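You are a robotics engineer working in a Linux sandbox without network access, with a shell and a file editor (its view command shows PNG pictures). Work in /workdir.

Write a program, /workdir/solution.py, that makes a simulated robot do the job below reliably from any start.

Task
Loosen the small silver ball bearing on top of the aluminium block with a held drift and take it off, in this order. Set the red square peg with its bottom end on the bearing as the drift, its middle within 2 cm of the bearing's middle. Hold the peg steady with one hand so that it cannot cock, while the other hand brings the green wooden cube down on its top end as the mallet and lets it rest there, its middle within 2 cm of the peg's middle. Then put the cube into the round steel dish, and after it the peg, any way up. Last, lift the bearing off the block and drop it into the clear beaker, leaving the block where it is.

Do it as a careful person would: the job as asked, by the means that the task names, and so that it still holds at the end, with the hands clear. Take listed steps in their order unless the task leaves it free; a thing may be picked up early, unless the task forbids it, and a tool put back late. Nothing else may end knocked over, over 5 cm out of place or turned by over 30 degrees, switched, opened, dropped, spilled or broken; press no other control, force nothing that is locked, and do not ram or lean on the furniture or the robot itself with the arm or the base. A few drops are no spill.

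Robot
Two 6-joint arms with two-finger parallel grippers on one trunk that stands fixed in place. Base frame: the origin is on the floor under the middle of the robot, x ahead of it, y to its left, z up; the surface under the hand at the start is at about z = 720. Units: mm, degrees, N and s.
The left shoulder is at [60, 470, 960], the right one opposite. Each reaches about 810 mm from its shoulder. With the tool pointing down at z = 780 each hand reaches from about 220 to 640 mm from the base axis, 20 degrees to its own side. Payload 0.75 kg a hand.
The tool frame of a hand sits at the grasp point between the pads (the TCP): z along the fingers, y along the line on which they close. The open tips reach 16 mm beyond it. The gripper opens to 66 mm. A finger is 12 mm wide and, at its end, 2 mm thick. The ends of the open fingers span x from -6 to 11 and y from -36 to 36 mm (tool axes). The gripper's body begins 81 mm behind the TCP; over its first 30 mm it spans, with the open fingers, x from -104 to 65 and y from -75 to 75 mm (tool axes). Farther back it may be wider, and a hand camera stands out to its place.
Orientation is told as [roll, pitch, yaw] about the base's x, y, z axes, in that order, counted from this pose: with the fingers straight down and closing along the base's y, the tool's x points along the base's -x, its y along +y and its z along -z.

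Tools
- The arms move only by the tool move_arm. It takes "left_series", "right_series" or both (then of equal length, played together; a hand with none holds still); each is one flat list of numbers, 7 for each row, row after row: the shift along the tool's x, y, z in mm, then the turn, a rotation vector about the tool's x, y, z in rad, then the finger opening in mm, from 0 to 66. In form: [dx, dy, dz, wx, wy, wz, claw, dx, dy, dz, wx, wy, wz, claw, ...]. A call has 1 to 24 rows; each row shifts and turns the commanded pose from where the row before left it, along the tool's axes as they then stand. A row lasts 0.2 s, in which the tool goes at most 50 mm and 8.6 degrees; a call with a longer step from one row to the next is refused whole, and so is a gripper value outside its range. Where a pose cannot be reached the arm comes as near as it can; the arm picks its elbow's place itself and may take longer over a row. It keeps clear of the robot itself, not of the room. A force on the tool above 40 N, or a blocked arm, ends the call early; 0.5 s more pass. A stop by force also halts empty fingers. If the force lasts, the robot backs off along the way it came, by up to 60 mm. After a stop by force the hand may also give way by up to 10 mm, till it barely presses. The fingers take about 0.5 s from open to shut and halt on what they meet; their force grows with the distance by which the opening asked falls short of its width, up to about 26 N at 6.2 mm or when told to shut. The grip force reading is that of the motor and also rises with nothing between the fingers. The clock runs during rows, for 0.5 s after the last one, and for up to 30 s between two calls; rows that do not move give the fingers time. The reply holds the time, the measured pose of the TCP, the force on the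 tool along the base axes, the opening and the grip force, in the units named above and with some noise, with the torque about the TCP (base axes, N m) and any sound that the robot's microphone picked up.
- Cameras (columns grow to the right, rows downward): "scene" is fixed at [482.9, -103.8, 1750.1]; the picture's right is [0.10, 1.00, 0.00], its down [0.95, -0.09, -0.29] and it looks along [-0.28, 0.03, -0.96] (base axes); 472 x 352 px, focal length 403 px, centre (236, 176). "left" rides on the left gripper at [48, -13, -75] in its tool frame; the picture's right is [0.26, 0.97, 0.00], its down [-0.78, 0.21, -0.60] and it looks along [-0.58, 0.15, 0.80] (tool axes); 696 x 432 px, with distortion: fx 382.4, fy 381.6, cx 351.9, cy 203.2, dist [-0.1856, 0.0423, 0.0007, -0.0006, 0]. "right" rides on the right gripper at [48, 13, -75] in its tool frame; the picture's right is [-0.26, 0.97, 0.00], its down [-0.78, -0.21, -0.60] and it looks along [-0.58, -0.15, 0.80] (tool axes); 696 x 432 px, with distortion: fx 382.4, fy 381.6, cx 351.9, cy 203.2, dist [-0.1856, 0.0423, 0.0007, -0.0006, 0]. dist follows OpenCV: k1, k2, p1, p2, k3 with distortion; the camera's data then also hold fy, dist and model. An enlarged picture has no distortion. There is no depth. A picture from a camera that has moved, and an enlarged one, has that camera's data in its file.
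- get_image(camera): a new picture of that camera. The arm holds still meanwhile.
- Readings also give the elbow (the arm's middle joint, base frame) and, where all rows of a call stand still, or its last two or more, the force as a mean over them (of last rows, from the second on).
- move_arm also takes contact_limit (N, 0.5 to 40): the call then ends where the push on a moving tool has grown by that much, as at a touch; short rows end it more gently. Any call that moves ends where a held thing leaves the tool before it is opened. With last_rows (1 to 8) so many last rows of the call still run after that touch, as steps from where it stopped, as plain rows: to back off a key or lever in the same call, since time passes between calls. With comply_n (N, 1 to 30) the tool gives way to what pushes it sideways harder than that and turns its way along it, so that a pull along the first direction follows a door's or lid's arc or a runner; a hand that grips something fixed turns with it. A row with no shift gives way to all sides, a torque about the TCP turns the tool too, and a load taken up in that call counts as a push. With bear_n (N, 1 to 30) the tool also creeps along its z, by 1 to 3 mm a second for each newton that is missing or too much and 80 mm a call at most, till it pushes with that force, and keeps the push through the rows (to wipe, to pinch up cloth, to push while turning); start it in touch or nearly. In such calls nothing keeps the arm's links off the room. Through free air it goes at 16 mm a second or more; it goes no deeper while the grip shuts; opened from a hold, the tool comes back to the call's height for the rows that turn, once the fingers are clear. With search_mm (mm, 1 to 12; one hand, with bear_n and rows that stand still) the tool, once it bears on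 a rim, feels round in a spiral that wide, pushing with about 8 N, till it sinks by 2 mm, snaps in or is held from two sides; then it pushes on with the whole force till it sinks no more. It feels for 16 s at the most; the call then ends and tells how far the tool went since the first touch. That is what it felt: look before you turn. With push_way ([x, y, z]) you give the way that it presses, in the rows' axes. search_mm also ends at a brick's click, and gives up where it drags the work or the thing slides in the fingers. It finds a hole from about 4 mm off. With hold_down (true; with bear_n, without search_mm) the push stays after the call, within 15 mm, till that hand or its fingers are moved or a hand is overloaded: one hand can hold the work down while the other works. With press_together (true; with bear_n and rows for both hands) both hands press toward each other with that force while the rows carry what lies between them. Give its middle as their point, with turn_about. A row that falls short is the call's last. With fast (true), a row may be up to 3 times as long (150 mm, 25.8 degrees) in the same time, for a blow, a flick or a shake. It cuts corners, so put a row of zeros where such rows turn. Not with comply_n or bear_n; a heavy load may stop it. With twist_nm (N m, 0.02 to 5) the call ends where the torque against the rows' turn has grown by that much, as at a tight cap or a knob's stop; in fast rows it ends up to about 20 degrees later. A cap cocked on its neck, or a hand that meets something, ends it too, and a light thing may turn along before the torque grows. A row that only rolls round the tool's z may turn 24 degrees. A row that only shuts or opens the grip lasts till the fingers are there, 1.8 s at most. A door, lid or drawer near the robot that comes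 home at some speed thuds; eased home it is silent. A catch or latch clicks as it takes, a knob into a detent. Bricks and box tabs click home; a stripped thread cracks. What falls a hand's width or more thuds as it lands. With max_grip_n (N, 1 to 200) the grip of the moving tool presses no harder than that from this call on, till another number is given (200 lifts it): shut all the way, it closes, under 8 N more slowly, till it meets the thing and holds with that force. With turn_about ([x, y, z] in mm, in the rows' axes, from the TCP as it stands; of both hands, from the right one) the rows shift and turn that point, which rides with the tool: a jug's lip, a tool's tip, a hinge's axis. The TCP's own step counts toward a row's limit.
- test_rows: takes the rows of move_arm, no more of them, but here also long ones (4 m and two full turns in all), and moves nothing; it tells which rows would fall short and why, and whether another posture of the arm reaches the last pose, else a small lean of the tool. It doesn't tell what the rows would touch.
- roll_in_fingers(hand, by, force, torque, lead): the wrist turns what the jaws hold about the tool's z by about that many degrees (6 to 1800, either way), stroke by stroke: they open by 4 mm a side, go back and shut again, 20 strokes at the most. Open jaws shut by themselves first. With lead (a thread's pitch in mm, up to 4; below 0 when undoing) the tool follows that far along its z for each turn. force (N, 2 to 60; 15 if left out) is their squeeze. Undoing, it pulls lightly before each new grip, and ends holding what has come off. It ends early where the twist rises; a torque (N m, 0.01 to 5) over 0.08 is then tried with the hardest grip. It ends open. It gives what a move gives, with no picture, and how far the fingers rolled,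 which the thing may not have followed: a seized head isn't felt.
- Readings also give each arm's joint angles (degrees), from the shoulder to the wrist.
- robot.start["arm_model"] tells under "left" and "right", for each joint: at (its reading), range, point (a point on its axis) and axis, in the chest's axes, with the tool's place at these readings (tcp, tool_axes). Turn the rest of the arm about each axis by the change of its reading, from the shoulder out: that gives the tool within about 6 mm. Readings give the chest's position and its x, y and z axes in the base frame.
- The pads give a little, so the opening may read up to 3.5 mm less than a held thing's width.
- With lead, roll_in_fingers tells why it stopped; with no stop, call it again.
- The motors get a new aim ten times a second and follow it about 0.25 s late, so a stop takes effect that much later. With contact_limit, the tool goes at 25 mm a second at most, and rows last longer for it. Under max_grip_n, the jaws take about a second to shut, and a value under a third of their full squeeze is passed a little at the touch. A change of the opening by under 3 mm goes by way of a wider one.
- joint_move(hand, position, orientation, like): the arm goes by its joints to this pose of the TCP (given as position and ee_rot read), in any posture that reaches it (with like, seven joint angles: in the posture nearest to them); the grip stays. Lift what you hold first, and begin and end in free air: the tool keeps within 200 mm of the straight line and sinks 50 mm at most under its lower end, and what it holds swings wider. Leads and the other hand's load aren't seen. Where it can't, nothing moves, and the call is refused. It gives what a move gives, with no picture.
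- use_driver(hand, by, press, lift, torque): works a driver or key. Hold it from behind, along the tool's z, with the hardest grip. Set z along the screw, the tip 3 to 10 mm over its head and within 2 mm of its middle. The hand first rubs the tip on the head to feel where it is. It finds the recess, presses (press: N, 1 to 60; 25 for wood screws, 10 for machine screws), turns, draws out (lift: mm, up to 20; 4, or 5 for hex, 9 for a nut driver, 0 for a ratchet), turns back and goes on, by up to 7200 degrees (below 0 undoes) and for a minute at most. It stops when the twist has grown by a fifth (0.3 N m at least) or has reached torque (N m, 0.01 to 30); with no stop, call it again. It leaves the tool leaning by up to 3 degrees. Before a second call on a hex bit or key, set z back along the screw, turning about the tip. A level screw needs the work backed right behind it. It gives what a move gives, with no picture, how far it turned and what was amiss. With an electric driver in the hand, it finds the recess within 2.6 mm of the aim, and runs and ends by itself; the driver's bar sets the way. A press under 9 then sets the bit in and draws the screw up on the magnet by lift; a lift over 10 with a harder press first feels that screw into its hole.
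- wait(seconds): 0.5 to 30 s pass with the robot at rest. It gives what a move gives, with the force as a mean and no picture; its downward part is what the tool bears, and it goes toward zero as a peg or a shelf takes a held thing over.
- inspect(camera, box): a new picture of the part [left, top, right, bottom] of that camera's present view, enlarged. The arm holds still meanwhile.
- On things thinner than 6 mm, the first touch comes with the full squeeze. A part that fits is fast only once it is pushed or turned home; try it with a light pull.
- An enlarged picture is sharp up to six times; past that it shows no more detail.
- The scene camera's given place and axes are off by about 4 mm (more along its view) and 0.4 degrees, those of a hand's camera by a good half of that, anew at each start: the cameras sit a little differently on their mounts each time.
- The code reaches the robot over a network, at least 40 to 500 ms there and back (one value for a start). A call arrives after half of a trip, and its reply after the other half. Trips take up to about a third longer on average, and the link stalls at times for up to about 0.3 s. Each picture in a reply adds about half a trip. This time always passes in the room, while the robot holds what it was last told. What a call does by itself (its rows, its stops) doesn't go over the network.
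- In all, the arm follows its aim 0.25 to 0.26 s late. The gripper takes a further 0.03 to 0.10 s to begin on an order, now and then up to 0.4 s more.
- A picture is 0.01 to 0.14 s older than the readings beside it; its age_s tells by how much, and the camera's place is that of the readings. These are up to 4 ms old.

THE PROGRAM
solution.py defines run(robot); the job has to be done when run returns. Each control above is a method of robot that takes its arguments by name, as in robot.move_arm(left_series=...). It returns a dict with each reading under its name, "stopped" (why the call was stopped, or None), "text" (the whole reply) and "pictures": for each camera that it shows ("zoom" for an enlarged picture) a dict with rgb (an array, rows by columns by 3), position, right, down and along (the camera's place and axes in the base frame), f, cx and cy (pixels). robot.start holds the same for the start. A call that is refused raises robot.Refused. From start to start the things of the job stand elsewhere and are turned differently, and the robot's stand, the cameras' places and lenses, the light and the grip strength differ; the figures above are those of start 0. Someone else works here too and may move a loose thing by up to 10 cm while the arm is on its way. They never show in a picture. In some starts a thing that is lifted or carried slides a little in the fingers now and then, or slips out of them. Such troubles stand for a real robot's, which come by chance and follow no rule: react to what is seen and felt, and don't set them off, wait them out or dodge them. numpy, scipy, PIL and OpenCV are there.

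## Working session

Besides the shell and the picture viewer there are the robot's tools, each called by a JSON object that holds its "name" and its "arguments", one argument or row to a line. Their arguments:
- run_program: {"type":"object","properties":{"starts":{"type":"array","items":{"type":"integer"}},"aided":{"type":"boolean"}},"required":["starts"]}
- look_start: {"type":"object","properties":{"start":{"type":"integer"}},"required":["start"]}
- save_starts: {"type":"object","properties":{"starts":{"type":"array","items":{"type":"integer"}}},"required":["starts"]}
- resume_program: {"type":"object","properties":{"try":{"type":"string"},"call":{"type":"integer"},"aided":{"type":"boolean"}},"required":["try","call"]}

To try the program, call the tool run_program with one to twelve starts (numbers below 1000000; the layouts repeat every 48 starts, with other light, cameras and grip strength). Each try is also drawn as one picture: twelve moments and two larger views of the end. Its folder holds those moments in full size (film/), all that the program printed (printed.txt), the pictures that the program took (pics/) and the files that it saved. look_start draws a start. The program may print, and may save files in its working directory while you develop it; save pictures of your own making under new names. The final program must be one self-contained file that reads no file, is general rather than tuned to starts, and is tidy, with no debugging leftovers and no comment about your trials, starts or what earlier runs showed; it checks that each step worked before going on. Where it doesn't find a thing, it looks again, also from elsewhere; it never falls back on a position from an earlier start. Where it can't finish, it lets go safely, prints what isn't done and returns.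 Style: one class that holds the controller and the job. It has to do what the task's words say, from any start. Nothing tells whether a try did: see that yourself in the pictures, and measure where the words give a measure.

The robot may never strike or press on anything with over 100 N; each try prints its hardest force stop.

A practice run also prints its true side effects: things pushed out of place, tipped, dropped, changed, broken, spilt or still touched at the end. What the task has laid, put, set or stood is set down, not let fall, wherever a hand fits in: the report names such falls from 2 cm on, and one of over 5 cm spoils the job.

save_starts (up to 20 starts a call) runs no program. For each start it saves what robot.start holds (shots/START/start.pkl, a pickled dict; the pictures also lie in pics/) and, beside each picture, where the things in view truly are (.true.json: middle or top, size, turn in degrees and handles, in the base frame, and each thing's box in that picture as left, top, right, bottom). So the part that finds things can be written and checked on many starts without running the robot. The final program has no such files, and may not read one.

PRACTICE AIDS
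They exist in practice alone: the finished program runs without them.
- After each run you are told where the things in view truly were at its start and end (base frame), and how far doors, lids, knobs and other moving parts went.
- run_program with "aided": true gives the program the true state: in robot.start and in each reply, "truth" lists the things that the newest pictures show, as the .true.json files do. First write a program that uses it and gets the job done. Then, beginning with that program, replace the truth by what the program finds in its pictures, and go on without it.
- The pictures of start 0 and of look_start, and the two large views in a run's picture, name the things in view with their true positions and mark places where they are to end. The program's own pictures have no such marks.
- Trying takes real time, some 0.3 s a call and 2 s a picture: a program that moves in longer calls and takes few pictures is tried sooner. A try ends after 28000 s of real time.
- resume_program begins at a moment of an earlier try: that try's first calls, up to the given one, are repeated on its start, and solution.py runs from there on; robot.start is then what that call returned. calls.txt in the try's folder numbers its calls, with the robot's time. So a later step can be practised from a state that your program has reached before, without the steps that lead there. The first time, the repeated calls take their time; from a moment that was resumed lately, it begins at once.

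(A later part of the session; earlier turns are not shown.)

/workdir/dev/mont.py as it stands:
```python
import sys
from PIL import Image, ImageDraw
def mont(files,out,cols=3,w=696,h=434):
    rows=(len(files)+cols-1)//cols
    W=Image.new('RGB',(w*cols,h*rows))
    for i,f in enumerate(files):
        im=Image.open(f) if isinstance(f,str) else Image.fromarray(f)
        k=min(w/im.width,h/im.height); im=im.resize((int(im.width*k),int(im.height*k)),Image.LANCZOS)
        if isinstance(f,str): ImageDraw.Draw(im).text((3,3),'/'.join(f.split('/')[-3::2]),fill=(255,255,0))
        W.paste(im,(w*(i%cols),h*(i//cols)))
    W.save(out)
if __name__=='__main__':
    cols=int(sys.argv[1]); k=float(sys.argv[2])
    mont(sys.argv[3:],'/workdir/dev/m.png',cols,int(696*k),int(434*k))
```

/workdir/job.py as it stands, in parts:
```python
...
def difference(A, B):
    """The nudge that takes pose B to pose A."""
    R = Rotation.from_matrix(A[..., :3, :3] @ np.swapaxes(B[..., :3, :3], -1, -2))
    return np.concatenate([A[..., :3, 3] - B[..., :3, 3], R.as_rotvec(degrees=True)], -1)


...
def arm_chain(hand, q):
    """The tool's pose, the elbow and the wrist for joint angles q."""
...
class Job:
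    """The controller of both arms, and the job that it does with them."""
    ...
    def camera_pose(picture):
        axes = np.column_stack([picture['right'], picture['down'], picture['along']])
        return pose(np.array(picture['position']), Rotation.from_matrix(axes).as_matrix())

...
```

```bash
cd /workdir; cut -c1-190 runs/013_start97/printed.txt | sed -n 7,75p
```

```text
[14 5s] look l  | fing 0.72/2, cube 0.75/5, peg 0.83/4, dish 0.55/0, bloc 0.76/2, beak! 0.43/1 |  pe[ 5 -3  1] be[ 5 -3  0] cu[ 5 -5  0] 
[15 5s] look r  | fing 0.92/2, cube 0.82/5, peg 0.85/3, dish 0.63/3, bloc 0.77/3, beak! 0.48/2 |  pe[ 7 -1  1] be[ 6 -2  0] cu[ 7 -4  0] 
[15 5s] GRASP left peg [532.5 154.1 773.3] tilt 30 q [ 45.  56.  63. -35.  63.  98.]
[19 40s] glance cube 0.76/3, dish! 0.47/2, dish 0.79/0, bloc 0.85/2, beak 0.79/1
[20 40s] look l peg | fing 0.90/0, peg 0.86/5 |  pe[ 8 -2  1] be[ 7 -2  0] cu[ 8 -4  0] 
[23 45s] look l peg | fing 0.82/1, peg 0.90/1 |  pe[ 8 -1  1] be[ 7 -2  0] cu[ 8 -4  0] 
[25 49s] look l peg | fing 0.91/1, peg 0.88/2 |  pe[ 8 -1  1] be[ 8 -2  0] cu[ 8 -4  0] 
[26 52s]   width 22.8 force 30.4
[28 55s] look l  | peg 0.82/0 |  pe[ 7 -2 -1] be[ 8 -2  0] cu[ 8 -4  0] grip [ 4.6  0.  15.5][-149.4]
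[28 55s] PUT left peg bearing
[31 61s] look l bearing | peg 0.80/0, cube 0.74/5, bloc 0.67/1, bear 0.83/0 |  pe[ 6 -2  1]t1 be[ 7 -2  0] cu[ 8 -5  0] grip [ 4.6  0.  15.5][-149.1]
[33 66s] look l bearing | peg 0.80/0 |  pe[ 7 -2  1]t1 be[ 7 -2  0] cu[ 8 -5  0] grip [ 4.6  0.  15.4][-149.]
[38 74s]   lower 3 [-0.2 -0.6  1.3 -0.  -0.2 -0.1] [4.6, -7.7, 6.5]
[39 74s] look l  | peg 0.81/0 |  pe[ 7 -1  1]t1 be[ 7 -2  0]t1 cu[ 8 -5  0] grip [ 4.6  0.  15.4][-148.9]
[41 78s] look l peg | fing 0.81/0, peg 0.87/1 |  pe[ 6 -3  1] be[ 7 -2  0] cu[ 8 -5  0] 
[41 78s]   off [ 0.1 -1.6 41.1] {'peg': ([471.0, -1.0, 810.0], 0), 'bearing': ([470.0, 0.0, 769.0], 0)}
[46 94s] GRASP left peg [478.7   6.1 811.7] tilt 60 q [  34.   56.   67.   73.   57. -111.]
[50 102s] glance cube 0.76/3, dish! 0.48/2, dish 0.78/0, beak 0.79/1
[51 102s] look l peg | fing 0.85/1, cube 0.80/4, bloc 0.69/0, beak 0.67/1, peg 0.85/2 |  pe[ 6 -2  0] be[ 7 -2  0] cu[ 8 -5  0] 
[54 110s] look l peg | fing 0.81/0, cube 0.80/2, dish! 0.42/4, beak 0.57/1, peg 0.89/0 |  pe[ 6 -2  0] be[ 7 -2  0] cu[ 8 -6  0] 
[56 114s] look l peg | fing 0.83/0, cube 0.76/2, dish! 0.45/1, peg 0.86/1 |  pe[ 6 -2  0] be[ 7 -2  0] cu[ 8 -6  0] 
[57 117s]   width 23.1 force 30.7
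[58 117s] look l peg | cube 0.79/5, dish! 0.48/2, peg 0.79/18 |  pe[ 6 -2 -1]t1 be[ 6 -2 -1] cu[ 9 -7  0] 
[58 117s] GRASP right cube [ 580.9 -301.4  746.9] tilt 25 q [ 12.  51.  78.  32.  46. -89.]
[61 124s] glance cube 0.75/3, peg 0.81/4, dish! 0.46/2, dish 0.72/0, bloc 0.74/3, beak 0.79/1
[62 124s] look r cube | fing 0.94/0, bloc 0.56/16, cube! 0.41/15, cube! 0.87/63 |  pe[ 2 -3 -1]t1 be[ 4 -3 -1] cu[ 4 -9  0] 
[65 129s] glance cube 0.77/2, peg 0.82/4, dish! 0.45/3, dish 0.77/1, bloc 0.67/3, beak 0.79/1
[66 129s] look r cube | fing 0.94/0, peg! 0.20/0, bloc! 0.19/1, cube! 0.24/14, cube! 0.80/63 |  pe[ 2 -3 -1]t1 be[ 4 -3 -1] cu[ 4 -9  0] 
Setback: the right camera does not see the cube in its place.
[79 150s] look l  | fing 0.80/0, cube 0.72/3, peg 0.80/6, dish! 0.48/2, bloc 0.77/1, beak! 0.44/0 |  pe[ 2 -3  1] be[ 3 -3  0] cu[ 4 -8  0] 
[80 150s] look r  | fing 0.91/0, cube 0.76/3, peg 0.77/8, dish 0.62/2, bloc 0.65/6, beak! 0.49/1 |  pe[ 2 -4  1] be[ 3 -4  0] cu[ 2 -9  0] 
[80 150s] GRASP left peg [476.5   3.9 811.7] tilt 60 q [  34.   57.   66.   72.   57. -111.]
[84 163s] glance cube 0.79/3, dish! 0.46/3, dish 0.78/1, bloc 0.74/1, beak 0.79/1
[85 163s] look l peg | fing 0.86/0, cube 0.80/3, bloc 0.72/0, beak 0.66/1, peg 0.85/3 |  pe[ 2 -4  1] be[ 3 -4  0] cu[ 2 -9  0] 
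[88 171s] look l peg | fing 0.81/0, cube 0.79/2, dish! 0.41/3, beak 0.59/1, peg 0.89/1 |  pe[ 2 -4  1] be[ 3 -4  0] cu[  2 -10   0] 
[90 175s] look l peg | fing 0.83/0, cube 0.78/2, dish! 0.39/2, peg 0.86/1 |  pe[ 2 -4  1] be[ 3 -4  0] cu[  3 -10   0] 
[91 179s]   width 23.0 force 30.8
[92 179s] look l peg | cube 0.76/2, dish 0.50/3, peg 0.79/1 |  pe[ 3 -5  1] be[ 2 -4  0] cu[  2 -10   0] 
[92 179s] GRASP right cube [ 574.7 -305.   747. ] tilt 25 q [ 11.  52.  80.  34.  44. -92.]
[95 186s] glance cube 0.75/1, peg 0.86/2, dish! 0.44/5, dish 0.72/1, bloc 0.61/3, beak 0.79/1
[96 186s] look r cube | fing 0.95/0, bloc! 0.71/43, cube! 0.43/31, cube! 0.86/62 |  pe[ 2 -4  1] be[ 2 -4  0] cu[  2 -10   0] 
[99 191s] glance cube 0.76/2, peg 0.84/3, dish! 0.44/3, dish 0.77/1, bloc 0.63/2, beak 0.79/1
[100 191s] look r cube | fing 0.94/0, peg! 0.19/1, bloc! 0.27/15, cube! 0.80/70, cube! 0.59/61 |  pe[ 2 -4  1] be[ 2 -3  0] cu[  2 -10   0] 
Setback: the right camera does not see the cube in its place.
[113 213s] look l  | fing 0.76/0, cube 0.69/2, peg 0.81/5, dish 0.50/0, bloc 0.78/1, beak! 0.48/0 |  pe[ 2 -4  1] be[ 2 -3  0] cu[  2 -10   0] 
[114 213s] look r  | fing 0.91/0, cube 0.79/2, peg 0.77/8, dish 0.59/3, bloc 0.61/4, beak! 0.49/1 |  pe[ 2 -4  1] be[ 2 -3  0] cu[  1 -10   0] 
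[114 213s] GRASP left peg [476.4   2.4 811.8] tilt 60 q [  34.   57.   66.   72.   58. -111.]
[118 226s] glance cube 0.78/2, dish! 0.48/3, dish 0.77/1, bloc 0.73/1, beak 0.79/1
[119 226s] look l peg | fing 0.86/0, cube 0.80/2, bloc 0.72/1, beak 0.64/1, peg 0.86/3 |  pe[ 2 -5  1] be[ 2 -4  0] cu[  1 -11   0] 
[122 234s] look l peg | fing 0.81/2, cube 0.79/1, dish! 0.45/5, beak 0.57/0, peg 0.87/1 |  pe[ 2 -5  1] be[ 2 -4  0] cu[  1 -11   0] 
[124 238s] look l peg | fing 0.83/2, cube 0.78/1, dish! 0.49/1, peg 0.87/0 |  pe[ 2 -5  1] be[ 2 -4  0] cu[  1 -11   0] 
[125 242s]   width 23.1 force 30.6
[126 242s] look l peg | cube 0.80/3, dish! 0.46/1, peg 0.77/12 |  pe[ 1 -4  1] be[ 2 -4  0] cu[  1 -11   0] 
[126 242s] GRASP right cube [ 573.1 -307.2  746.6] tilt 30 q [  10.   51.   82.   42.   43. -100.]
[129 249s] glance cube 0.64/2, peg 0.84/4, dish! 0.47/3, dish 0.70/1, bloc 0.57/2, beak 0.79/1
[130 249s] look r cube | fing 0.95/0, bloc! 0.69/49, cube! 0.86/61, cube! 0.87/57 |  pe[ 1 -3  1] be[ 2 -4  0] cu[  1 -11   0] 
[133 255s] glance cube 0.76/2, peg 0.85/5, dish! 0.49/3, dish 0.76/1, bloc 0.54/1, beak 0.79/1
[134 255s] look r cube | fing 0.93/0, peg! 0.20/1, bloc! 0.31/1, cube! 0.29/10, cube! 0.64/62 |  pe[ 1 -3  1] be[ 2 -4  0] cu[  1 -11   0] 
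Setback: the right camera does not see the cube in its place.
[147 277s] look l  | fing 0.77/0, cube 0.69/3, peg 0.79/7, dish 0.55/1, bloc 0.77/1, beak! 0.43/1 |  pe[ 1 -3  1] be[ 2 -3  0] cu[  1 -11   0] 
[148 277s] look r  | fing 0.91/0, cube 0.78/2, peg 0.76/8, dish 0.61/3, bloc 0.65/5, beak! 0.49/2 |  pe[ 1 -4  1] be[ 1 -3  0] cu[  0 -11   0] 
[148 277s] GRASP left peg [477.    1.  811.8] tilt 60 q [  34.   57.   65.   72.   58. -110.]
[152 289s] glance cube 0.78/2, dish! 0.47/3, dish 0.77/1, bloc 0.73/1, beak 0.79/1
[153 289s] look l peg | fing 0.86/0, cube 0.80/2, bloc 0.75/1, beak 0.62/1, peg 0.85/6 |  pe[ 1 -4  1] be[ 1 -3  0] cu[  0 -11   0] 
[156 297s] look l peg | fing 0.81/0, cube 0.79/2, dish! 0.40/5, beak 0.58/1, peg 0.86/2 |  pe[ 1 -5  1] be[ 1 -3  0] cu[  0 -12   0] 
[158 301s] look l peg | fing 0.84/0, cube 0.78/1, dish! 0.47/3, peg 0.87/0 |  pe[ 1 -5  1] be[ 1 -3  0] cu[  0 -12   0] 
[159 304s]   width 22.9 force 30.4
[160 304s] look l peg | cube 0.79/1, dish! 0.43/1, peg 0.78/5 |  pe[ 1 -4  0]t1 be[ 2 -3  0] cu[  1 -12   0] 
[160 304s] GRASP right cube [ 572.8 -306.6  746.9] tilt 25 q [ 12.  51.  80.  34.  43. -91.]
```

```bash
cd /workdir; cut -c1-190 runs/013_start100/printed.txt | sed -n 7,75p
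```

```text
[14 5s] look l  | fing 0.62/1, cube 0.78/5, peg 0.86/1, dish 0.53/3, bloc 0.64/3 |  pe[ 4 -3  1] be[ 3 -3  1] cu[ 3 -5  0] 
[15 5s] look r  | fing 0.94/1, cube 0.85/3, peg 0.88/2, dish 0.52/1, bloc 0.77/3 |  pe[ 3 -2  1] be[ 3 -2  1] cu[ 3 -4  0] 
[15 5s] GRASP left peg [467.3  80.8 773.6] tilt 25 q [44. 43. 87.  0. 26.  1.]
[19 35s] look l peg | fing 0.90/0, peg 0.87/4 |  pe[ 5 -3  1] be[ 4 -3  1] cu[ 4 -5  0] 
[22 41s] look l peg | fing 0.86/0, bloc 0.60/3, peg 0.88/2 |  pe[ 5 -3  0] be[ 4 -3  1] cu[ 4 -6  0] 
[24 45s] look l peg | fing 0.91/0, peg 0.88/1 |  pe[ 5 -3  1] be[ 4 -3  1] cu[ 4 -5  0] 
[25 49s]   width 23.0 force 32.7
[27 51s] look l  | peg 0.79/1, bloc 0.66/2, bear 0.70/1 |  pe[ 5 -3  0] be[ 4 -3  0] cu[ 4 -5  0] grip [ 7.8  0.1 15.8][-153.5]
[27 51s] PUT left peg bearing
[30 57s] look l bearing | peg 0.85/0, cube 0.81/3, bloc 0.70/1, bear 0.74/0 |  pe[ 4 -3  0]t14 be[ 5 -3  0] cu[ 4 -6  0] grip [ 8.   0.1 15.7][-153.9]
[32 61s] look l bearing | peg 0.82/0, dish! 0.43/3 |  pe[ 4 -3  1]t1 be[ 5 -3  0] cu[ 4 -6  0] grip [ 7.9  0.1 15.7][-153.8]
[35 67s]   reach 3 [1.  0.1 1.4]
[38 72s]   lower 3 [ 0.1  0.1  1.8 -0.3  0.   0.2] [-1.5, 3.3, 8.0]
[39 72s] look l  | peg 0.82/0 |  pe[ 6 -3  2]t1 be[ 5 -2  0]t1 cu[ 4 -6  0] grip [ 7.9  0.1 15.7][-153.7]
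[41 76s] look l peg | fing 0.92/2, cube! 0.43/1, peg 0.87/2 |  pe[ 6 -3  1] be[ 5 -2  0] cu[ 4 -6  0] 
[41 76s]   off [-0.  -0.8 41.2] {'peg': ([419.0, -51.0, 810.0], 0), 'bearing': ([420.0, -51.0, 769.0], 0)}
[46 90s] GRASP left peg [422.3 -41.1 806.4] tilt -60 q [ 46.  48.  87. 107.  32.  54.]
[51 103s] look l peg | fing 0.95/0, dish 0.54/2, bloc 0.69/2, peg 0.87/2 |  pe[ 4 -3  0] be[ 4 -2  0] cu[ 4 -6  0] 
[54 109s] look l peg | fing 0.95/0, dish! 0.49/0, bloc 0.59/1, peg 0.88/1 |  pe[ 5 -3  1] be[ 4 -2  0] cu[ 4 -6  0] 
[57 116s]   reach 3 [ 0.1 -0.3  1.9]
[58 116s] look l peg | fing 0.95/0, dish! 0.47/2, bloc 0.65/1, peg 0.82/1 |  pe[ 4 -3  1] be[ 4 -2  0] cu[ 4 -6  0] 
[59 120s]   width 23.1 force 32.2
[60 120s] look l peg | dish! 0.47/0, bloc 0.57/1, peg 0.76/2 |  pe[ 4 -4  0] be[ 4 -2  0] cu[ 4 -6  0] 
[60 120s] GRASP right cube [ 478.2 -337.2  747.2] tilt 10 q [ 15.  35. 105.  15.  34. -67.]
[63 126s] look r cube | fing 0.95/0, cube 0.86/1 |  pe[ 5 -4 -1] be[ 5 -2  0] cu[ 5 -5  0] 
[65 130s] look r cube | fing 0.95/0, cube 0.87/0 |  pe[ 5 -4 -2] be[ 5 -2  0] cu[ 5 -5  0] 
[67 134s] look r cube | fing 0.94/0, cube 0.86/1 |  pe[ 5 -3 -3] be[ 4 -2  0] cu[ 4 -5  0] 
[68 137s]   width 38.8 force 32.9
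[70 140s] look r  | cube 0.83/0 |  pe[ 5 -3 -4] be[ 4 -2  0] cu[ 4 -6  1] grip [ 2.4 -0.1  7.4][-170.1]
[70 140s] PUT right cube peg
[73 146s] look r peg | cube 0.85/0, peg 0.87/14 |  pe[ 3 -3 -6]t1 be[ 4 -2  0] cu[ 4 -5 -1] grip [ 2.3 -0.1  7.4][-170.2]
[75 150s] look r peg | cube 0.78/1 |  pe[ 3 -3 -6]t1 be[ 4 -2  0] cu[ 6 -5  0] grip [ 2.6 -0.1  7.3][-171.3]
[79 158s]   lower 2 [ 1.4  1.   5.5  0.4 -0.2  0.2] [5.4, 7.1, 10.2]
[80 158s] look r  | cube 0.77/0 |  pe[ 3 -4 -6] be[ 4 -2  0] cu[ 5 -5 -1]t1 grip [ 2.6 -0.1  7.3][-171.6]
[83 162s] look r peg | cube 0.76/0 |  pe[ 3 -3 -7]t1 be[ 4 -2  0] cu[ 4 -4 -1]t1 grip [ 2.7 -0.1  7.3][-171.7]
[86 168s]   lower 2 [ 0.5  1.5  6.6  0.5 -0.3 -0.1] [5.9, 7.3, 9.8]
[87 168s] look r  | cube 0.76/0 |  pe[ 2 -4 -7]t1 be[ 4 -2  0] cu[ 5 -4  0]t1 grip [ 2.7 -0.1  7.3][-171.7]
[90 172s] look r peg | cube 0.78/0 |  pe[ 3 -3 -7]t1 be[ 4 -2  0] cu[ 6 -4  0]t1 grip [ 2.7 -0.1  7.2][-171.7]
[93 178s]   lower 2 [ 0.6  2.1  6.3  0.4 -0.3  0.2] [6.5, 8.6, 12.5]
[94 178s] look r  | cube 0.76/0 |  pe[ 2 -4 -7]t1 be[ 4 -2  0] cu[ 5 -4  0]t1 grip [ 2.7 -0.1  7.3][-171.7]
Setback: the cube would not settle on the peg.
[108 211s] find scene peg [489.6 -69.  732. ] 1 pics 0.85
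[110 211s] look l  | fing 0.70/0, peg 0.79/2, dish 0.60/1, bloc 0.63/2, beak 0.61/1 |  pe[ 4 -3  0]t90 be[ 4 -2  0] cu[-1 -5  1]t6 
[111 211s] look r  | cube 0.81/1, dish! 0.47/1 |  pe[ 4 -3  0]t90 be[ 4 -2  0] cu[-1 -5  1]t6 grip [ 2.4 -0.1  7.3][-170.7]
Setback: no hand can get at the peg.
[118 219s] look l  | fing 0.69/0, peg 0.80/2, dish 0.62/1, bloc 0.65/2, beak 0.63/1 |  pe[ 4 -3  0]t90 be[ 4 -2  0] cu[-1 -5  2]t6 
[119 219s] look r  | cube 0.81/0, dish! 0.47/0 |  pe[ 4 -3  0]t90 be[ 4 -2  0] cu[-1 -5  2]t6 grip [ 2.4 -0.1  7.4][-170.4]
Setback: no hand can get at the peg.
[126 226s] look l  | fing 0.69/0, peg 0.81/2, dish 0.63/1, bloc 0.66/1, beak 0.61/1 |  pe[ 4 -3  0]t90 be[ 4 -2  0] cu[ 0 -5  2]t6 
[127 226s] look r  | cube 0.81/0, dish! 0.48/0 |  pe[ 4 -3  0]t90 be[ 4 -2  0] cu[ 0 -5  2]t6 grip [ 2.4 -0.1  7.4][-170.4]
Setback: no hand can get at the peg.
[134 233s] look l  | fing 0.68/0, peg 0.80/2, dish 0.63/1, bloc 0.65/1, beak 0.63/1 |  pe[ 4 -3  0]t90 be[ 4 -2  0] cu[ 0 -6  2]t6 
[135 233s] look r  | cube 0.82/0, dish! 0.45/0 |  pe[ 4 -3  0]t90 be[ 4 -2  0] cu[ 0 -6  2]t6 grip [ 2.4 -0.2  7.4][-170.4]
Setback: no hand can get at the peg.
[142 240s] look l  | fing 0.68/0, peg 0.80/1, dish 0.62/1, bloc 0.63/0, beak 0.61/1 |  pe[ 4 -3  0]t90 be[ 4 -2  0] cu[ 0 -6  2]t6 
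[143 240s] look r  | cube 0.81/0, dish! 0.49/0 |  pe[ 4 -3  0]t90 be[ 4 -2  0] cu[ 0 -6  2]t6 grip [ 2.3 -0.2  7.4][-170.3]
Setback: no hand can get at the peg.
[150 247s] look l  | fing 0.67/0, peg 0.80/1, dish 0.59/1, bloc 0.64/1, beak 0.62/1 |  pe[ 4 -4  0]t90 be[ 4 -2  0] cu[ 0 -6  2]t6 
[151 247s] look r  | cube 0.81/0, dish! 0.48/1 |  pe[ 4 -4  0]t90 be[ 4 -2  0] cu[ 0 -6  2]t6 grip [ 2.3 -0.2  7.4][-170.3]
Setback: no hand can get at the peg.
[158 254s] look l  | fing 0.67/0, peg 0.79/2, dish 0.61/1, bloc 0.66/1, beak 0.62/1 |  pe[ 4 -4  0]t90 be[ 4 -2  0] cu[ 0 -6  2]t6 
[159 254s] look r  | cube 0.82/0, dish! 0.46/0 |  pe[ 4 -4  0]t90 be[ 4 -2  0] cu[ 0 -6  2]t6 grip [ 2.3 -0.2  7.4][-170.3]
Setback: no hand can get at the peg.
[166 260s] look l  | fing 0.67/0, peg 0.80/1, dish 0.62/1, bloc 0.61/1, beak 0.63/1 |  pe[ 4 -4  0]t90 be[ 4 -2  0] cu[ 0 -6  2]t6 
[167 260s] look r  | cube 0.81/0, dish! 0.46/0 |  pe[ 4 -4  0]t90 be[ 4 -2  0] cu[ 0 -6  2]t6 grip [ 2.3 -0.2  7.4][-170.3]
Setback: no hand can get at the peg.
[174 267s] look l  | fing 0.67/0, peg 0.81/2, dish 0.60/1, bloc 0.62/1, beak 0.63/1 |  pe[ 4 -4  0]t90 be[ 4 -2  0] cu[ 0 -6  2]t6 
[175 267s] look r  | cube 0.81/0, dish! 0.43/0 |  pe[ 4 -4  0]t90 be[ 4 -2  0] cu[ 0 -6  2]t6 grip [ 2.3 -0.2  7.4][-170.3]
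Setback: no hand can get at the peg.
```

```bash
cd /workdir; cat > dev/creep.py <<'E'
import sys,pickle,json,glob; sys.path[:0]=['/workdir','/workdir/dev']
from job import *
np.set_printoptions(precision=1,suppress=True,linewidth=200)
d=sys.argv[1]; S=pickle.load(open(d+'/states.pkl','rb'))
for n in sorted(S):
    s=S[n]
    if s['camera']=='scene' or not int(sys.argv[2])<=n<=int(sys.argv[3]): continue
    f=glob.glob(f'{d}/pics/{n:03d}_*.json')
    if not f: continue
    j=json.load(open(f[0])); h=s['camera']
    C=Job.camera_pose(j); E=arm_chain(h,s['q'][h])[0]@s['base'][h,'mount']
    print(n,h,'pic-read',difference(C,E),'L',arm_chain('left',s['q']['left'])[0][:3,3],s['q']['left'],'peg',s['truth'].get('peg',{}).get('centre'))
E
python3 dev/creep.py runs/013_start100 14 100; python3 dev/creep.py runs/013_start97 50 70;  python3 dev/mont.py 3 0.8 runs/013_start97/look_{015,058,062,066,096,100}.jpg
```

```text
14 left pic-read [-206.5 -674.9  697.6   68.3  -10.8  -73.2] L [ 331.7  470.7 1037.5] [-11.3 -18.3 114.7  15.4  82.2 -82.9] peg [466.0, 81.0, 757.0]
15 right pic-read [-207.4  380.8  695.6  -53.9  -74.1  147. ] L [ 331.7  470.7 1037.5] [-11.3 -18.3 114.7  15.4  82.2 -82.9] peg [466.0, 81.0, 757.0]
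22 left pic-read [-292.  -287.9  935.9   82.5    5.7  -94.5] L [446.  101.2 809. ] [43.8 33.9 93.7 -0.6 29.1  2.4] peg [466.0, 81.0, 757.0]
27 left pic-read [-22.9  18.9  -6.4   0.4   0.2  -0.7] L [469.   83.5 815.5] [43.5 37.6 85.2 -0.6 33.6  2.8] peg [467.0, 83.0, 802.0]
39 left pic-read [-0.2 -0.9 23.6  0.2 -0.6 -0.1] L [420.9 -49.1 824.4] [ 51.4  51.7  56.4  15.6  51.  -34.2] peg [419.0, -50.0, 810.0]
51 left pic-read [-23.  -22.7 -82.6 -18.1 119.9 132.9] L [407.9   2.2 876.2] [42.7 33.4 98.7 98.6 33.1 61.2] peg [419.0, -51.0, 810.0]
58 left pic-read [-332.9 -146.4  909.4   20.     7.1  114.2] L [416.7 -43.4 807.3] [ 46.2  47.5  87.3 107.   30.8  54.1] peg [419.0, -51.0, 810.0]
65 right pic-read [-20.4 439.2  98.9 -69.2  23.1  56.5] L [415.9 -43.4 810.4] [ 46.3  47.   87.7 107.3  30.7  54.2] peg [419.0, -50.0, 813.0]
80 right pic-read [  43.1 -312.6  -74.     0.2   -1.    -3. ] L [417.7 -42.9 814.7] [ 46.2  46.5  87.8 107.2  30.5  54.3] peg [420.0, -50.0, 817.0]
94 right pic-read [-0.2 -4.7 18.8  0.9  0.   0. ] L [418.  -42.9 815.5] [ 46.2  46.4  87.8 107.1  30.4  54.3] peg [421.0, -50.0, 818.0]
51 left pic-read [ -95.7 -143.5  -60.6   -5.7   -6.8   90.3] L [483.   71.2 874.8] [ 36.1  44.6  59.6  23.3  67.5 -71.4] peg [471.0, -1.0, 810.0]
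58 left pic-read [-16.6  14.4 964.4  52.7 113.2  83.9] L [469.9   4.5 809.1] [  33.7   56.8   66.2   72.5   57.  -110.9] peg [472.0, -1.0, 811.0]
62 right pic-read [-86.3 475.  903.7 -51.5  27.8  -9. ] L [469.9   4.3 808.3] [  33.7   57.    66.    72.5   57.1 -110.9] peg [473.0, -2.0, 811.0]
```

View /workdir/dev/m.png

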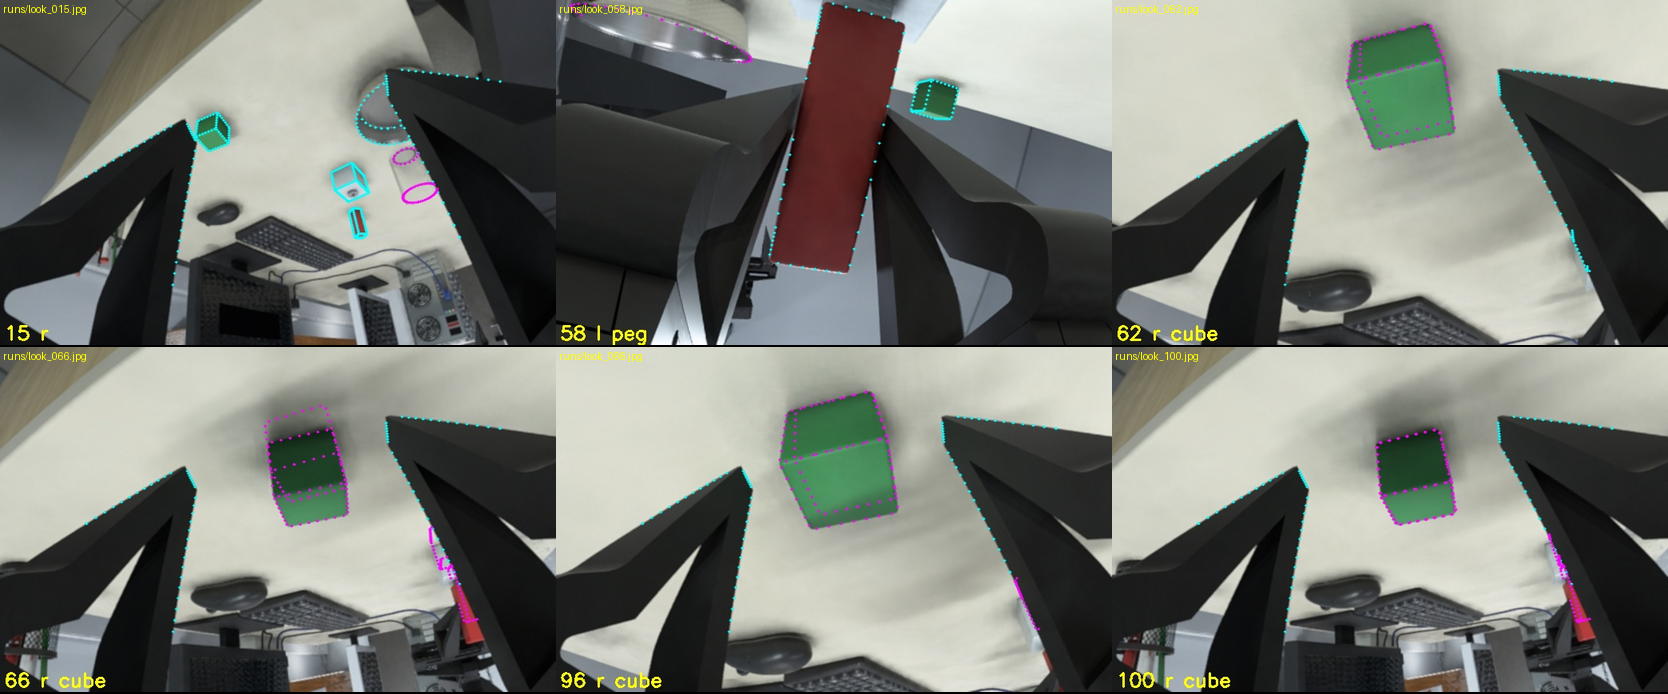

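```bash
cd /workdir; cut -c1-180 runs/013_start98/printed.txt | sed -n 9,75p | grep -v glance
```

```text
[15 5s] GRASP left peg [366.6 128.3 773.3] tilt 30 q [  40.   52.   71.   20.   80. -139.]
[19 34s] look l peg | fing 0.94/0, bloc 0.66/4, bear 0.76/0, beak! 0.36/1, peg 0.89/2 |  pe[ 2 -3  1] be[ 0 -4  1] cu[ 0 -5  0] 
[22 39s] look l peg | fing 0.78/0, beak! 0.40/1, peg 0.88/1 |  pe[ 2 -3  1] be[ 0 -4  1] cu[-1 -5  0] 
[24 42s] look l peg | fing 0.88/0, beak 0.59/1, peg 0.85/3 |  pe[ 1 -3  0] be[ 0 -4  1] cu[-1 -5  0] 
[25 46s]   width 23.0 force 32.9
[27 48s] look l  | peg 0.80/1 |  pe[ 0 -3  0] be[ 0 -4  1] cu[-1 -5  0] grip [ 5.2  0.1 15.5][-148.6]
[27 48s] PUT left peg bearing
[31 57s] look l bearing | peg 0.86/0, bloc 0.72/1, bear 0.78/1 |  pe[-1 -3  1]t14 be[-1 -4  1] cu[-1 -5  0] grip [ 5.4  0.1 15.5][-149.]
[33 61s] look l bearing | peg 0.84/0, dish! 0.29/0 |  pe[-1 -5  1]t1 be[-1 -4  1] cu[-1 -5  0] grip [ 5.3  0.1 15.5][-148.9]
[38 69s]   lower 4 [ 0.4 -0.3  1.3 -0.1 -0.3 -0.1] [-8.2, 8.5, 7.8]
[39 69s] look l  | peg 0.84/0, dish! 0.21/2 |  pe[-1 -5  2]t1 be[-1 -3  1] cu[-1 -5  0] grip [ 5.3  0.1 15.5][-148.8]
[41 72s] look l peg | fing 0.92/0, peg 0.89/2 |  pe[-1 -4  1] be[-1 -3  1] cu[-1 -5  0] 
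[41 72s]   off [ 0.2 -1.3 41.2] {'peg': ([420.0, -51.0, 810.0], 0), 'bearing': ([420.0, -51.0, 769.0], 0)}
[46 84s] GRASP left peg [419.4 -45.6 811.9] tilt 60 q [  44.   50.   81.   91.   38. -114.]
[50 92s] look l peg | fing 0.92/0, cube 0.81/3, bloc 0.76/2, peg 0.88/1 |  pe[ 0 -4  1] be[-1 -3  0] cu[-1 -6  0] 
[53 99s] look l peg | fing 0.85/0, cube 0.77/3, dish! 0.45/0, peg 0.91/0 |  pe[-1 -4  1] be[-1 -3  0] cu[-1 -6  0] 
[55 102s] look l peg | fing 0.88/0, cube 0.73/3, dish 0.56/1, peg 0.88/1 |  pe[-1 -4  1] be[-1 -3  0] cu[-1 -6  0] 
[56 106s]   width 22.9 force 32.9
[57 106s] look l peg | cube 0.72/2, dish 0.51/1, peg 0.83/16 |  pe[-2 -4  1] be[-1 -3  0] cu[-1 -6  0] 
[57 106s] GRASP right cube [ 483.7 -216.6  747.1] tilt 20 q [  24.   48.   83.   26.   55. -108.]
[63 113s] find scene cube [ 391.6 -228.3  740. ] 3 pics 0.86
Setback: the cube has been moved.
[76 136s] look l  | fing 0.69/1, cube 0.79/4, peg 0.84/6, bloc 0.60/1 |  pe[-2 -3  1] be[-1 -2  0] cu[-2 -5  0] 
[77 136s] look r  | fing 0.91/0, cube 0.81/1, peg 0.85/4, dish 0.54/0, bloc 0.63/4 |  pe[-2 -3  1] be[-1 -1  0] cu[-2 -4  0] 
[77 136s] GRASP left peg [420.3 -45.1 811.9] tilt 60 q [  44.   50.   81.   91.   38. -115.]
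[81 146s] look l peg | fing 0.91/1, cube 0.82/2, bloc 0.69/0, peg 0.88/2 |  pe[-1 -3  1] be[-1 -2  0] cu[-2 -5  0] 
[84 154s] look l peg | fing 0.84/1, cube 0.80/2, dish! 0.42/0, peg 0.90/0 |  pe[-1 -3  1] be[-1 -2  0] cu[-2 -5  0] 
[86 157s] look l peg | fing 0.88/1, cube 0.81/1, dish 0.54/1, peg 0.89/1 |  pe[-1 -3  1] be[-1 -2  0] cu[-2 -5  0] 
[87 160s]   width 23.1 force 32.4
[88 160s] look l peg | cube 0.82/3, dish! 0.49/0, peg 0.83/7 |  pe[-2 -3  0] be[-2 -2  0] cu[-2 -6  0] 
[88 160s] GRASP right cube [ 398.5 -225.   744.4] tilt -25 q [35. 51. 80.  5. 76. 10.]
[92 169s] look r cube | fing 0.95/0, cube! 0.31/30, cube 0.82/18 |  pe[2 1 1] be[3 2 0] cu[16 -6  0] 
[94 172s] look r cube | fing 0.94/0, cube 0.86/2 |  pe[3 2 1] be[4 2 0] cu[16 -6  0] 
[96 177s]   reach 2 [-0.3 -0.2  2.2]
[97 177s] look r cube | fing 0.93/0, cube 0.85/4 |  pe[3 2 1] be[4 2 0] cu[16 -5  0] 
[100 181s]   reach 3 [ 1.1 -0.1 -0.9]
[101 181s] look r cube | fing 0.92/0, cube 0.85/0 |  pe[3 2 1] be[4 3 0] cu[16 -5  0] 
[102 184s]   width 38.7 force 32.7
[104 187s] look r  | cube 0.81/0 |  pe[3 2 1] be[4 3 0] cu[16 -5  1]t1 grip [ 7.6 -0.1  7.3][155.6]
[104 187s] PUT right cube peg
[108 197s] look r peg | cube 0.81/5, dish 0.53/10, bloc 0.63/4, beak 0.61/1, peg 0.87/9 |  pe[6 4 1] be[6 6 0] cu[8 5 1]t2 grip [ 7.6 -0.2  8.9][153.4]
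Setback: the right arm has no free way.
[122 229s] look l  | fing 0.69/2, peg 0.82/6, bloc 0.63/4 |  pe[5 5 1] be[6 6 0] cu[13  1  5]t44 
[123 229s] look r  | cube 0.80/1, peg 0.85/3, dish! 0.40/1 |  pe[5 5 1] be[6 6 0] cu[13  1  4]t44 grip [ 7.3 -0.2  9.4][152.7]
[123 229s] GRASP left peg [429.9 -39.9 811.9] tilt 60 q [  44.   50.   80.   90.   38. -114.]
[127 239s] look l peg | fing 0.91/3, bloc 0.68/2, peg 0.86/11 |  pe[6 5 1] be[6 6 0] cu[14  1  5]t44 
[130 247s] look l peg | fing 0.85/0, dish! 0.48/1, peg 0.90/5 |  pe[6 5 1] be[6 6 0] cu[14  1  5]t44 
[132 250s] look l peg | fing 0.87/0, dish! 0.50/2, peg 0.89/1 |  pe[6 4 1] be[6 6 0] cu[14  1  5]t44 
[133 253s]   width 23.3 force 33.0
[134 253s] look l peg | dish! 0.47/1, peg 0.83/6 |  pe[6 4 1] be[6 6 0] cu[14  1  5]t44 
[134 253s] PUT right cube peg
[139 269s] look r peg | cube 0.80/0, dish 0.54/1, bloc 0.69/4, beak 0.64/3, peg 0.78/7 |  pe[7 6 1] be[6 6 0] cu[8 5 0] grip [ 7.2 -0.2  9.6][152.4]
[141 274s] look r peg | cube 0.78/0 |  pe[7 6 1] be[6 6 0] cu[7 3 0]t1 grip [ 7.1 -0.2  9.6][152.]
[144 278s]   reach 3 [ 0.5 -0.2  3.9]
[147 283s]   lower 3 [ 0.2  2.3  1.2  0.5 -0.  -0.2] [9.0, 5.8, 8.6]
[148 283s] look r  | cube 0.77/1 |  pe[7 6 1] be[6 7 0] cu[8 4 1]t1 grip [ 6.7 -0.3 10.6][151.1]
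[150 290s] look r cube | fing 0.77/1, cube 0.83/1 |  pe[7 6 1] be[6 7 0] cu[8 3 0] 
[150 290s]   off [-1.   2.1 57.6] {'peg': ([425.0, -57.0, 810.0], 0), 'cube': ([423.0, -52.0, 868.0], 0)}
[152 294s] look r cube | fing 0.77/1, cube 0.83/5 |  pe[7 6 1] be[6 7 0] cu[8 3 0] 
[152 294s] GRASP right cube [432.8 -51.2 884.4] tilt 25 q [ 39.  43.  62.  27.  75. -86.]
[159 315s] look r cube | fing 0.60/0, beak 0.54/3, cube 0.88/2 |  pe[7 6 1] be[6 7 0] cu[8 4 0] 
[161 317s] look r cube | fing 0.59/0, beak 0.54/1, cube 0.89/0 |  pe[7 6 1] be[6 7 0] cu[8 4 0] 
[164 323s]   reach 3 [0.5 0.5 2.4]
[165 323s] look r cube | fing 0.54/0, beak! 0.47/3, cube 0.82/4 |  pe[7 6 1] be[6 7 0] cu[8 5 0] 
[166 326s]   width 39.0 force 32.6
[168 328s] look r  | cube 0.79/1 |  pe[7 6 1] be[6 7 0] cu[ 8  4 -1] grip [ 3.9 -0.1 18.6][-156.2]
```

```bash
cd /workdir; cut -c1-180 runs/013_start99/printed.txt | sed -n 9,85p | grep -v glance
```

```text
[15 5s] GRASP right peg [393.7 -56.3 773.8] tilt 5 q [ 50.  50.  70.   4.  61. -91.]
[19 38s] look r peg | fing 0.90/0, beak 0.58/4, peg 0.89/1 |  pe[2 4 1] be[2 4 1] cu[4 3 0] 
[22 43s] look r peg | fing 0.94/0, beak 0.60/2, peg 0.86/0 |  pe[2 4 1] be[3 4 1] cu[4 3 0] 
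[24 47s] look r peg | fing 0.94/0, peg 0.88/1 |  pe[3 5 1] be[3 4 1] cu[4 3 0] 
[25 51s]   width 23.0 force 32.4
[27 54s] look r  | peg 0.84/0 |  pe[ 1  5 -2] be[3 4 1] cu[4 3 0] grip [ 2.3 -0.1 15.4][-174.8]
[27 54s] PUT right peg bearing
[30 59s] look r bearing | peg 0.87/0, bloc 0.80/1, beak! 0.38/3, bear 0.84/0 |  pe[3 5 0]t1 be[3 5 1] cu[4 3 0] grip [ 2.5 -0.1 15.2][-175.2]
[32 64s] look r bearing | peg 0.87/0, bloc 0.78/0 |  pe[3 3 0] be[3 5 1] cu[4 3 0] grip [ 2.7 -0.1 15.1][-175.2]
[39 78s]   lower 5 [ 0.7  1.1  0.1  0.3 -0.2 -0.1] [1.0, 1.1, 10.4]
[40 78s] look r  | peg 0.88/1 |  pe[3 4 0]t1 be[3 5 1] cu[4 3 0] grip [ 2.5 -0.1 15.2][-174.8]
[42 82s] look r peg | fing 0.94/0, bloc 0.77/1, peg 0.89/0 |  pe[2 4 1] be[1 5 1] cu[3 3 0] 
[42 82s]   off [ 1.   2.4 41.1] {'peg': ([471.0, -97.0, 810.0], 0), 'bearing': ([471.0, -100.0, 769.0], 0)}
[46 94s] GRASP left peg [471.9 -83.4 811.7] tilt 60 q [ 45.  59.  64.  85.  31. -99.]
[51 103s] look l peg | fing 0.88/0, bloc 0.64/5, peg 0.86/4 |  pe[5 1 1] be[4 2 1] cu[6 1 0] 
[55 117s] look l peg | fing 0.88/0, cube 0.67/3, dish! 0.32/3, peg 0.90/2 |  pe[5 1 1] be[5 2 1] cu[6 1 0] 
[57 121s] look l peg | fing 0.90/0, cube 0.79/3, peg 0.89/1 |  pe[6 1 1] be[5 2 1] cu[7 0 0] 
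[58 125s]   width 22.8 force 31.6
[59 125s] look l peg | cube 0.75/5, dish! 0.46/1, peg 0.85/1 |  pe[7 2 1] be[7 1 1] cu[ 7 -1  0] 
[59 125s] GRASP right cube [ 508.5 -339.7  747. ] tilt 20 q [  11.   48.   79.   15.   67. -136.]
[63 133s] look r cube | fing 0.93/0, peg!, bloc 0.57/0, cube 0.86/3 |  pe[6 1 1] be[5 1 1] cu[ 6 -1  0] 
[65 138s] look r cube | fing 0.90/0, peg 0.61/2, bloc 0.67/2, beak! 0.43/6, cube 0.83/4 |  pe[6 1 1] be[4 1 1] cu[ 5 -1  0] 
[68 145s]   reach 3 [ 3.1 -0.2  0.7]
[69 145s] look r cube | fing 0.94/0, bloc 0.81/3, cube 0.80/2 |  pe[6 2 1] be[5 1 1] cu[ 5 -1  0] 
[71 148s] look r cube | fing 0.93/0, bloc 0.78/2, cube 0.79/1 |  pe[6 2 1] be[5 1 1] cu[ 5 -1  0] 
[72 152s]   width 38.7 force 32.4
[74 155s] look r  | cube 0.76/0, beak! 0.43/6 |  pe[6 2 1] be[5 1 1] cu[ 5 -1  0] grip [ 1.7 -0.1  8.1][-158.8]
[74 155s] PUT right cube peg
[78 165s] look r peg | cube 0.79/3, bloc 0.74/1, beak 0.73/3, peg 0.84/5 |  pe[5 1 1] be[5 1 1] cu[6 2 1]t1 grip [ 1.9 -0.2  8.3][-161.]
[80 170s] look r peg | cube 0.79/19 |  pe[5 1 1] be[5 1 1] cu[5 1 1]t1 grip [ 4.2 -0.1 11.8][-162.6]
[86 181s]   lower 4 [ 1.6  0.9  0.8  0.6 -0.4 -0.2] [0.7, 0.1, 8.5]
[87 181s] look r  | cube 0.78/1 |  pe[5 1 1] be[5 1 1] cu[5 1 0]t1 grip [ 4.1 -0.1 12.7][-162.9]
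[89 190s] look r cube | fing! 0.49/0, cube 0.82/2 |  pe[5 1 1] be[5 2 1] cu[5 1 0] 
[89 190s]   off [ 1.6  1.6 57.5] {'peg': ([470.0, -99.0, 810.0], 0), 'cube': ([472.0, -97.0, 868.0], 0)}
[91 194s] look r cube | fing! 0.49/0, cube 0.87/0 |  pe[5 1 1] be[5 2 1] cu[5 1 0] 
[91 194s] GRASP right cube [476.6 -97.5 884.4] tilt 20 q [ 38.  35.  74.  14.  57. -50.]
[93 198s] look r cube | fing! 0.46/0, cube 0.83/3 |  pe[5 1 1] be[5 2 1] cu[5 1 0] 
[94 201s]   width 38.8 force 33.0
[96 204s] look r  | cube 0.78/0 |  pe[5 1 1] be[5 2 1] cu[5 1 0] grip [ 5.1 -0.1 17.4][-160.8]
[96 204s] PUT right cube dish
[101 216s] look r dish | cube 0.80/8, dish 0.76/1 |  pe[5 1 1] be[5 2 1] cu[5 1 1]t32 grip [ 4.7 -0.1 20.3][-160.9]
[103 223s] look r dish | cube 0.82/2, beak! 0.50/5, dish 0.78/1 |  pe[5 1 1] be[5 2 1] cu[6 1 0]t2 grip [ 4.5 -0.1 21.4][-162.5]
[109 235s]   lower 4 [ 0.2  0.7 -0.6 -0.  -0.  -0.2] [-2.3, 0.3, 13.0]
[110 235s] look r  | cube 0.81/0, dish 0.82/0 |  pe[5 1 1] be[5 2 1] cu[ 6  1 -1] grip [ 4.4 -0.1 21.8][-162.8]
[112 239s] look r cube | fing 0.84/0, dish 0.84/0, bloc 0.59/6, cube 0.83/2 |  pe[5 1 1] be[5 2 1] cu[5 1 0] 
[112 239s]   off [-1.9  0.2 12.5] {'cube': ([351.0, -372.0, 754.0], 0), 'dish': ([353.0, -372.0, 741.0], 0)}
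[120 263s] GRASP right peg [475.4 -98.1 827. ] tilt 15 q [ 38.  44.  68.  13.  62. -70.]
[124 274s] look r peg | fing 0.93/1, bloc 0.80/0, beak 0.64/5, peg 0.89/1 |  pe[5 1 1] be[5 2 1] cu[5 1 0] 
[127 281s] look r peg | fing 0.95/0, bloc 0.79/0, peg 0.89/0 |  pe[5 1 1] be[5 2 1] cu[5 0 0] 
[129 285s] look r peg | fing 0.95/0, bloc 0.78/1, peg 0.90/0 |  pe[5 1 1] be[5 2 1] cu[5 1 0] 
[130 289s]   width 23.0 force 33.2
[132 291s] look r  | peg 0.87/0, bear 0.55/1, beak 0.50/7 |  pe[4 1 0] be[5 1 1] cu[5 1 0] grip [ 6.  -0.1 14.6][-164.5]
[132 291s] PUT right peg table
[134 298s] look r table | peg 0.87/1 |  pe[6 3 2]t1 be[5 1 1] cu[5 1 0] grip [ 5.8 -0.2 14.7][-163.9]
[139 308s]   lower 4 [ 0.8  1.1  0.7  0.5 -0.1 -0.2] [4.1, 5.5, 8.7]
[140 308s] look r  | peg 0.85/0 |  pe[6 2 0]t1 be[5 1 1] cu[5 1 0] grip [ 5.7 -0.2 14.8][-163.6]
[142 312s] look r peg | fing 0.94/1, peg 0.82/1 |  pe[5 2 1] be[5 1 1] cu[5 1 0] 
[147 325s] GRASP right peg [420.8   0.1 773.9] tilt 20 q [ 51.  49.  70.   9.  43. -31.]
[151 338s] look r peg | fing 0.92/0, bloc 0.80/0, bear 0.67/4, peg 0.89/0 |  pe[5 2 1] be[5 1 1] cu[5 1 0] 
[154 344s] look r peg | fing 0.94/0, peg 0.87/0 |  pe[5 2 1] be[5 1 1] cu[5 1 0] 
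[156 348s] look r peg | fing 0.93/0, peg 0.88/1 |  pe[5 2 1] be[5 1 1] cu[5 0 0] 
[157 352s]   width 23.1 force 32.7
[159 355s] look r  | peg 0.74/1 |  pe[6 1 1] be[5 1 1] cu[5 0 0] grip [ 7.  -0.1 15.7][-160.2]
[159 355s] PUT right peg table
[161 358s] look r table | peg 0.79/1 |  pe[6 1 2] be[5 1 1] cu[5 0 0] grip [ 7.  -0.  15.4][-160.4]
[165 366s]   lower 3 [ 2.5  0.5  1.4  0.4 -0.1 -0.1] [-2.8, -4.1, 4.9]
[166 366s] look r  | peg 0.74/0 |  pe[6 2 1] be[5 1 1] cu[5 0 0] grip [ 7.  -0.  15.6][-160.4]
[168 370s] look r peg | fing 0.94/0, peg 0.86/1 |  pe[6 2 1] be[5 1 1] cu[5 0 0] 
[173 383s] GRASP right peg [422.6  -0.5 773.9] tilt 20 q [ 51.  50.  70.  10.  43. -33.]
[177 396s] look r peg | fing 0.94/0, bloc 0.78/0, bear 0.64/5, peg 0.88/1 |  pe[6 2 1] be[5 1 1] cu[5 1 0] 
[180 402s] look r peg | fing 0.94/0, peg 0.87/2 |  pe[6 2 1] be[5 1 1] cu[5 0 0] 
[182 406s] look r peg | fing 0.93/0, peg 0.79/2 |  pe[6 2 1] be[5 1 1] cu[5 1 0] 
[183 410s]   width 23.0 force 32.3
[185 413s] look r  | peg 0.74/0 |  pe[6 2 0] be[5 1 1] cu[5 1 0] grip [ 5.3 -0.1 15.7][-160.]
```

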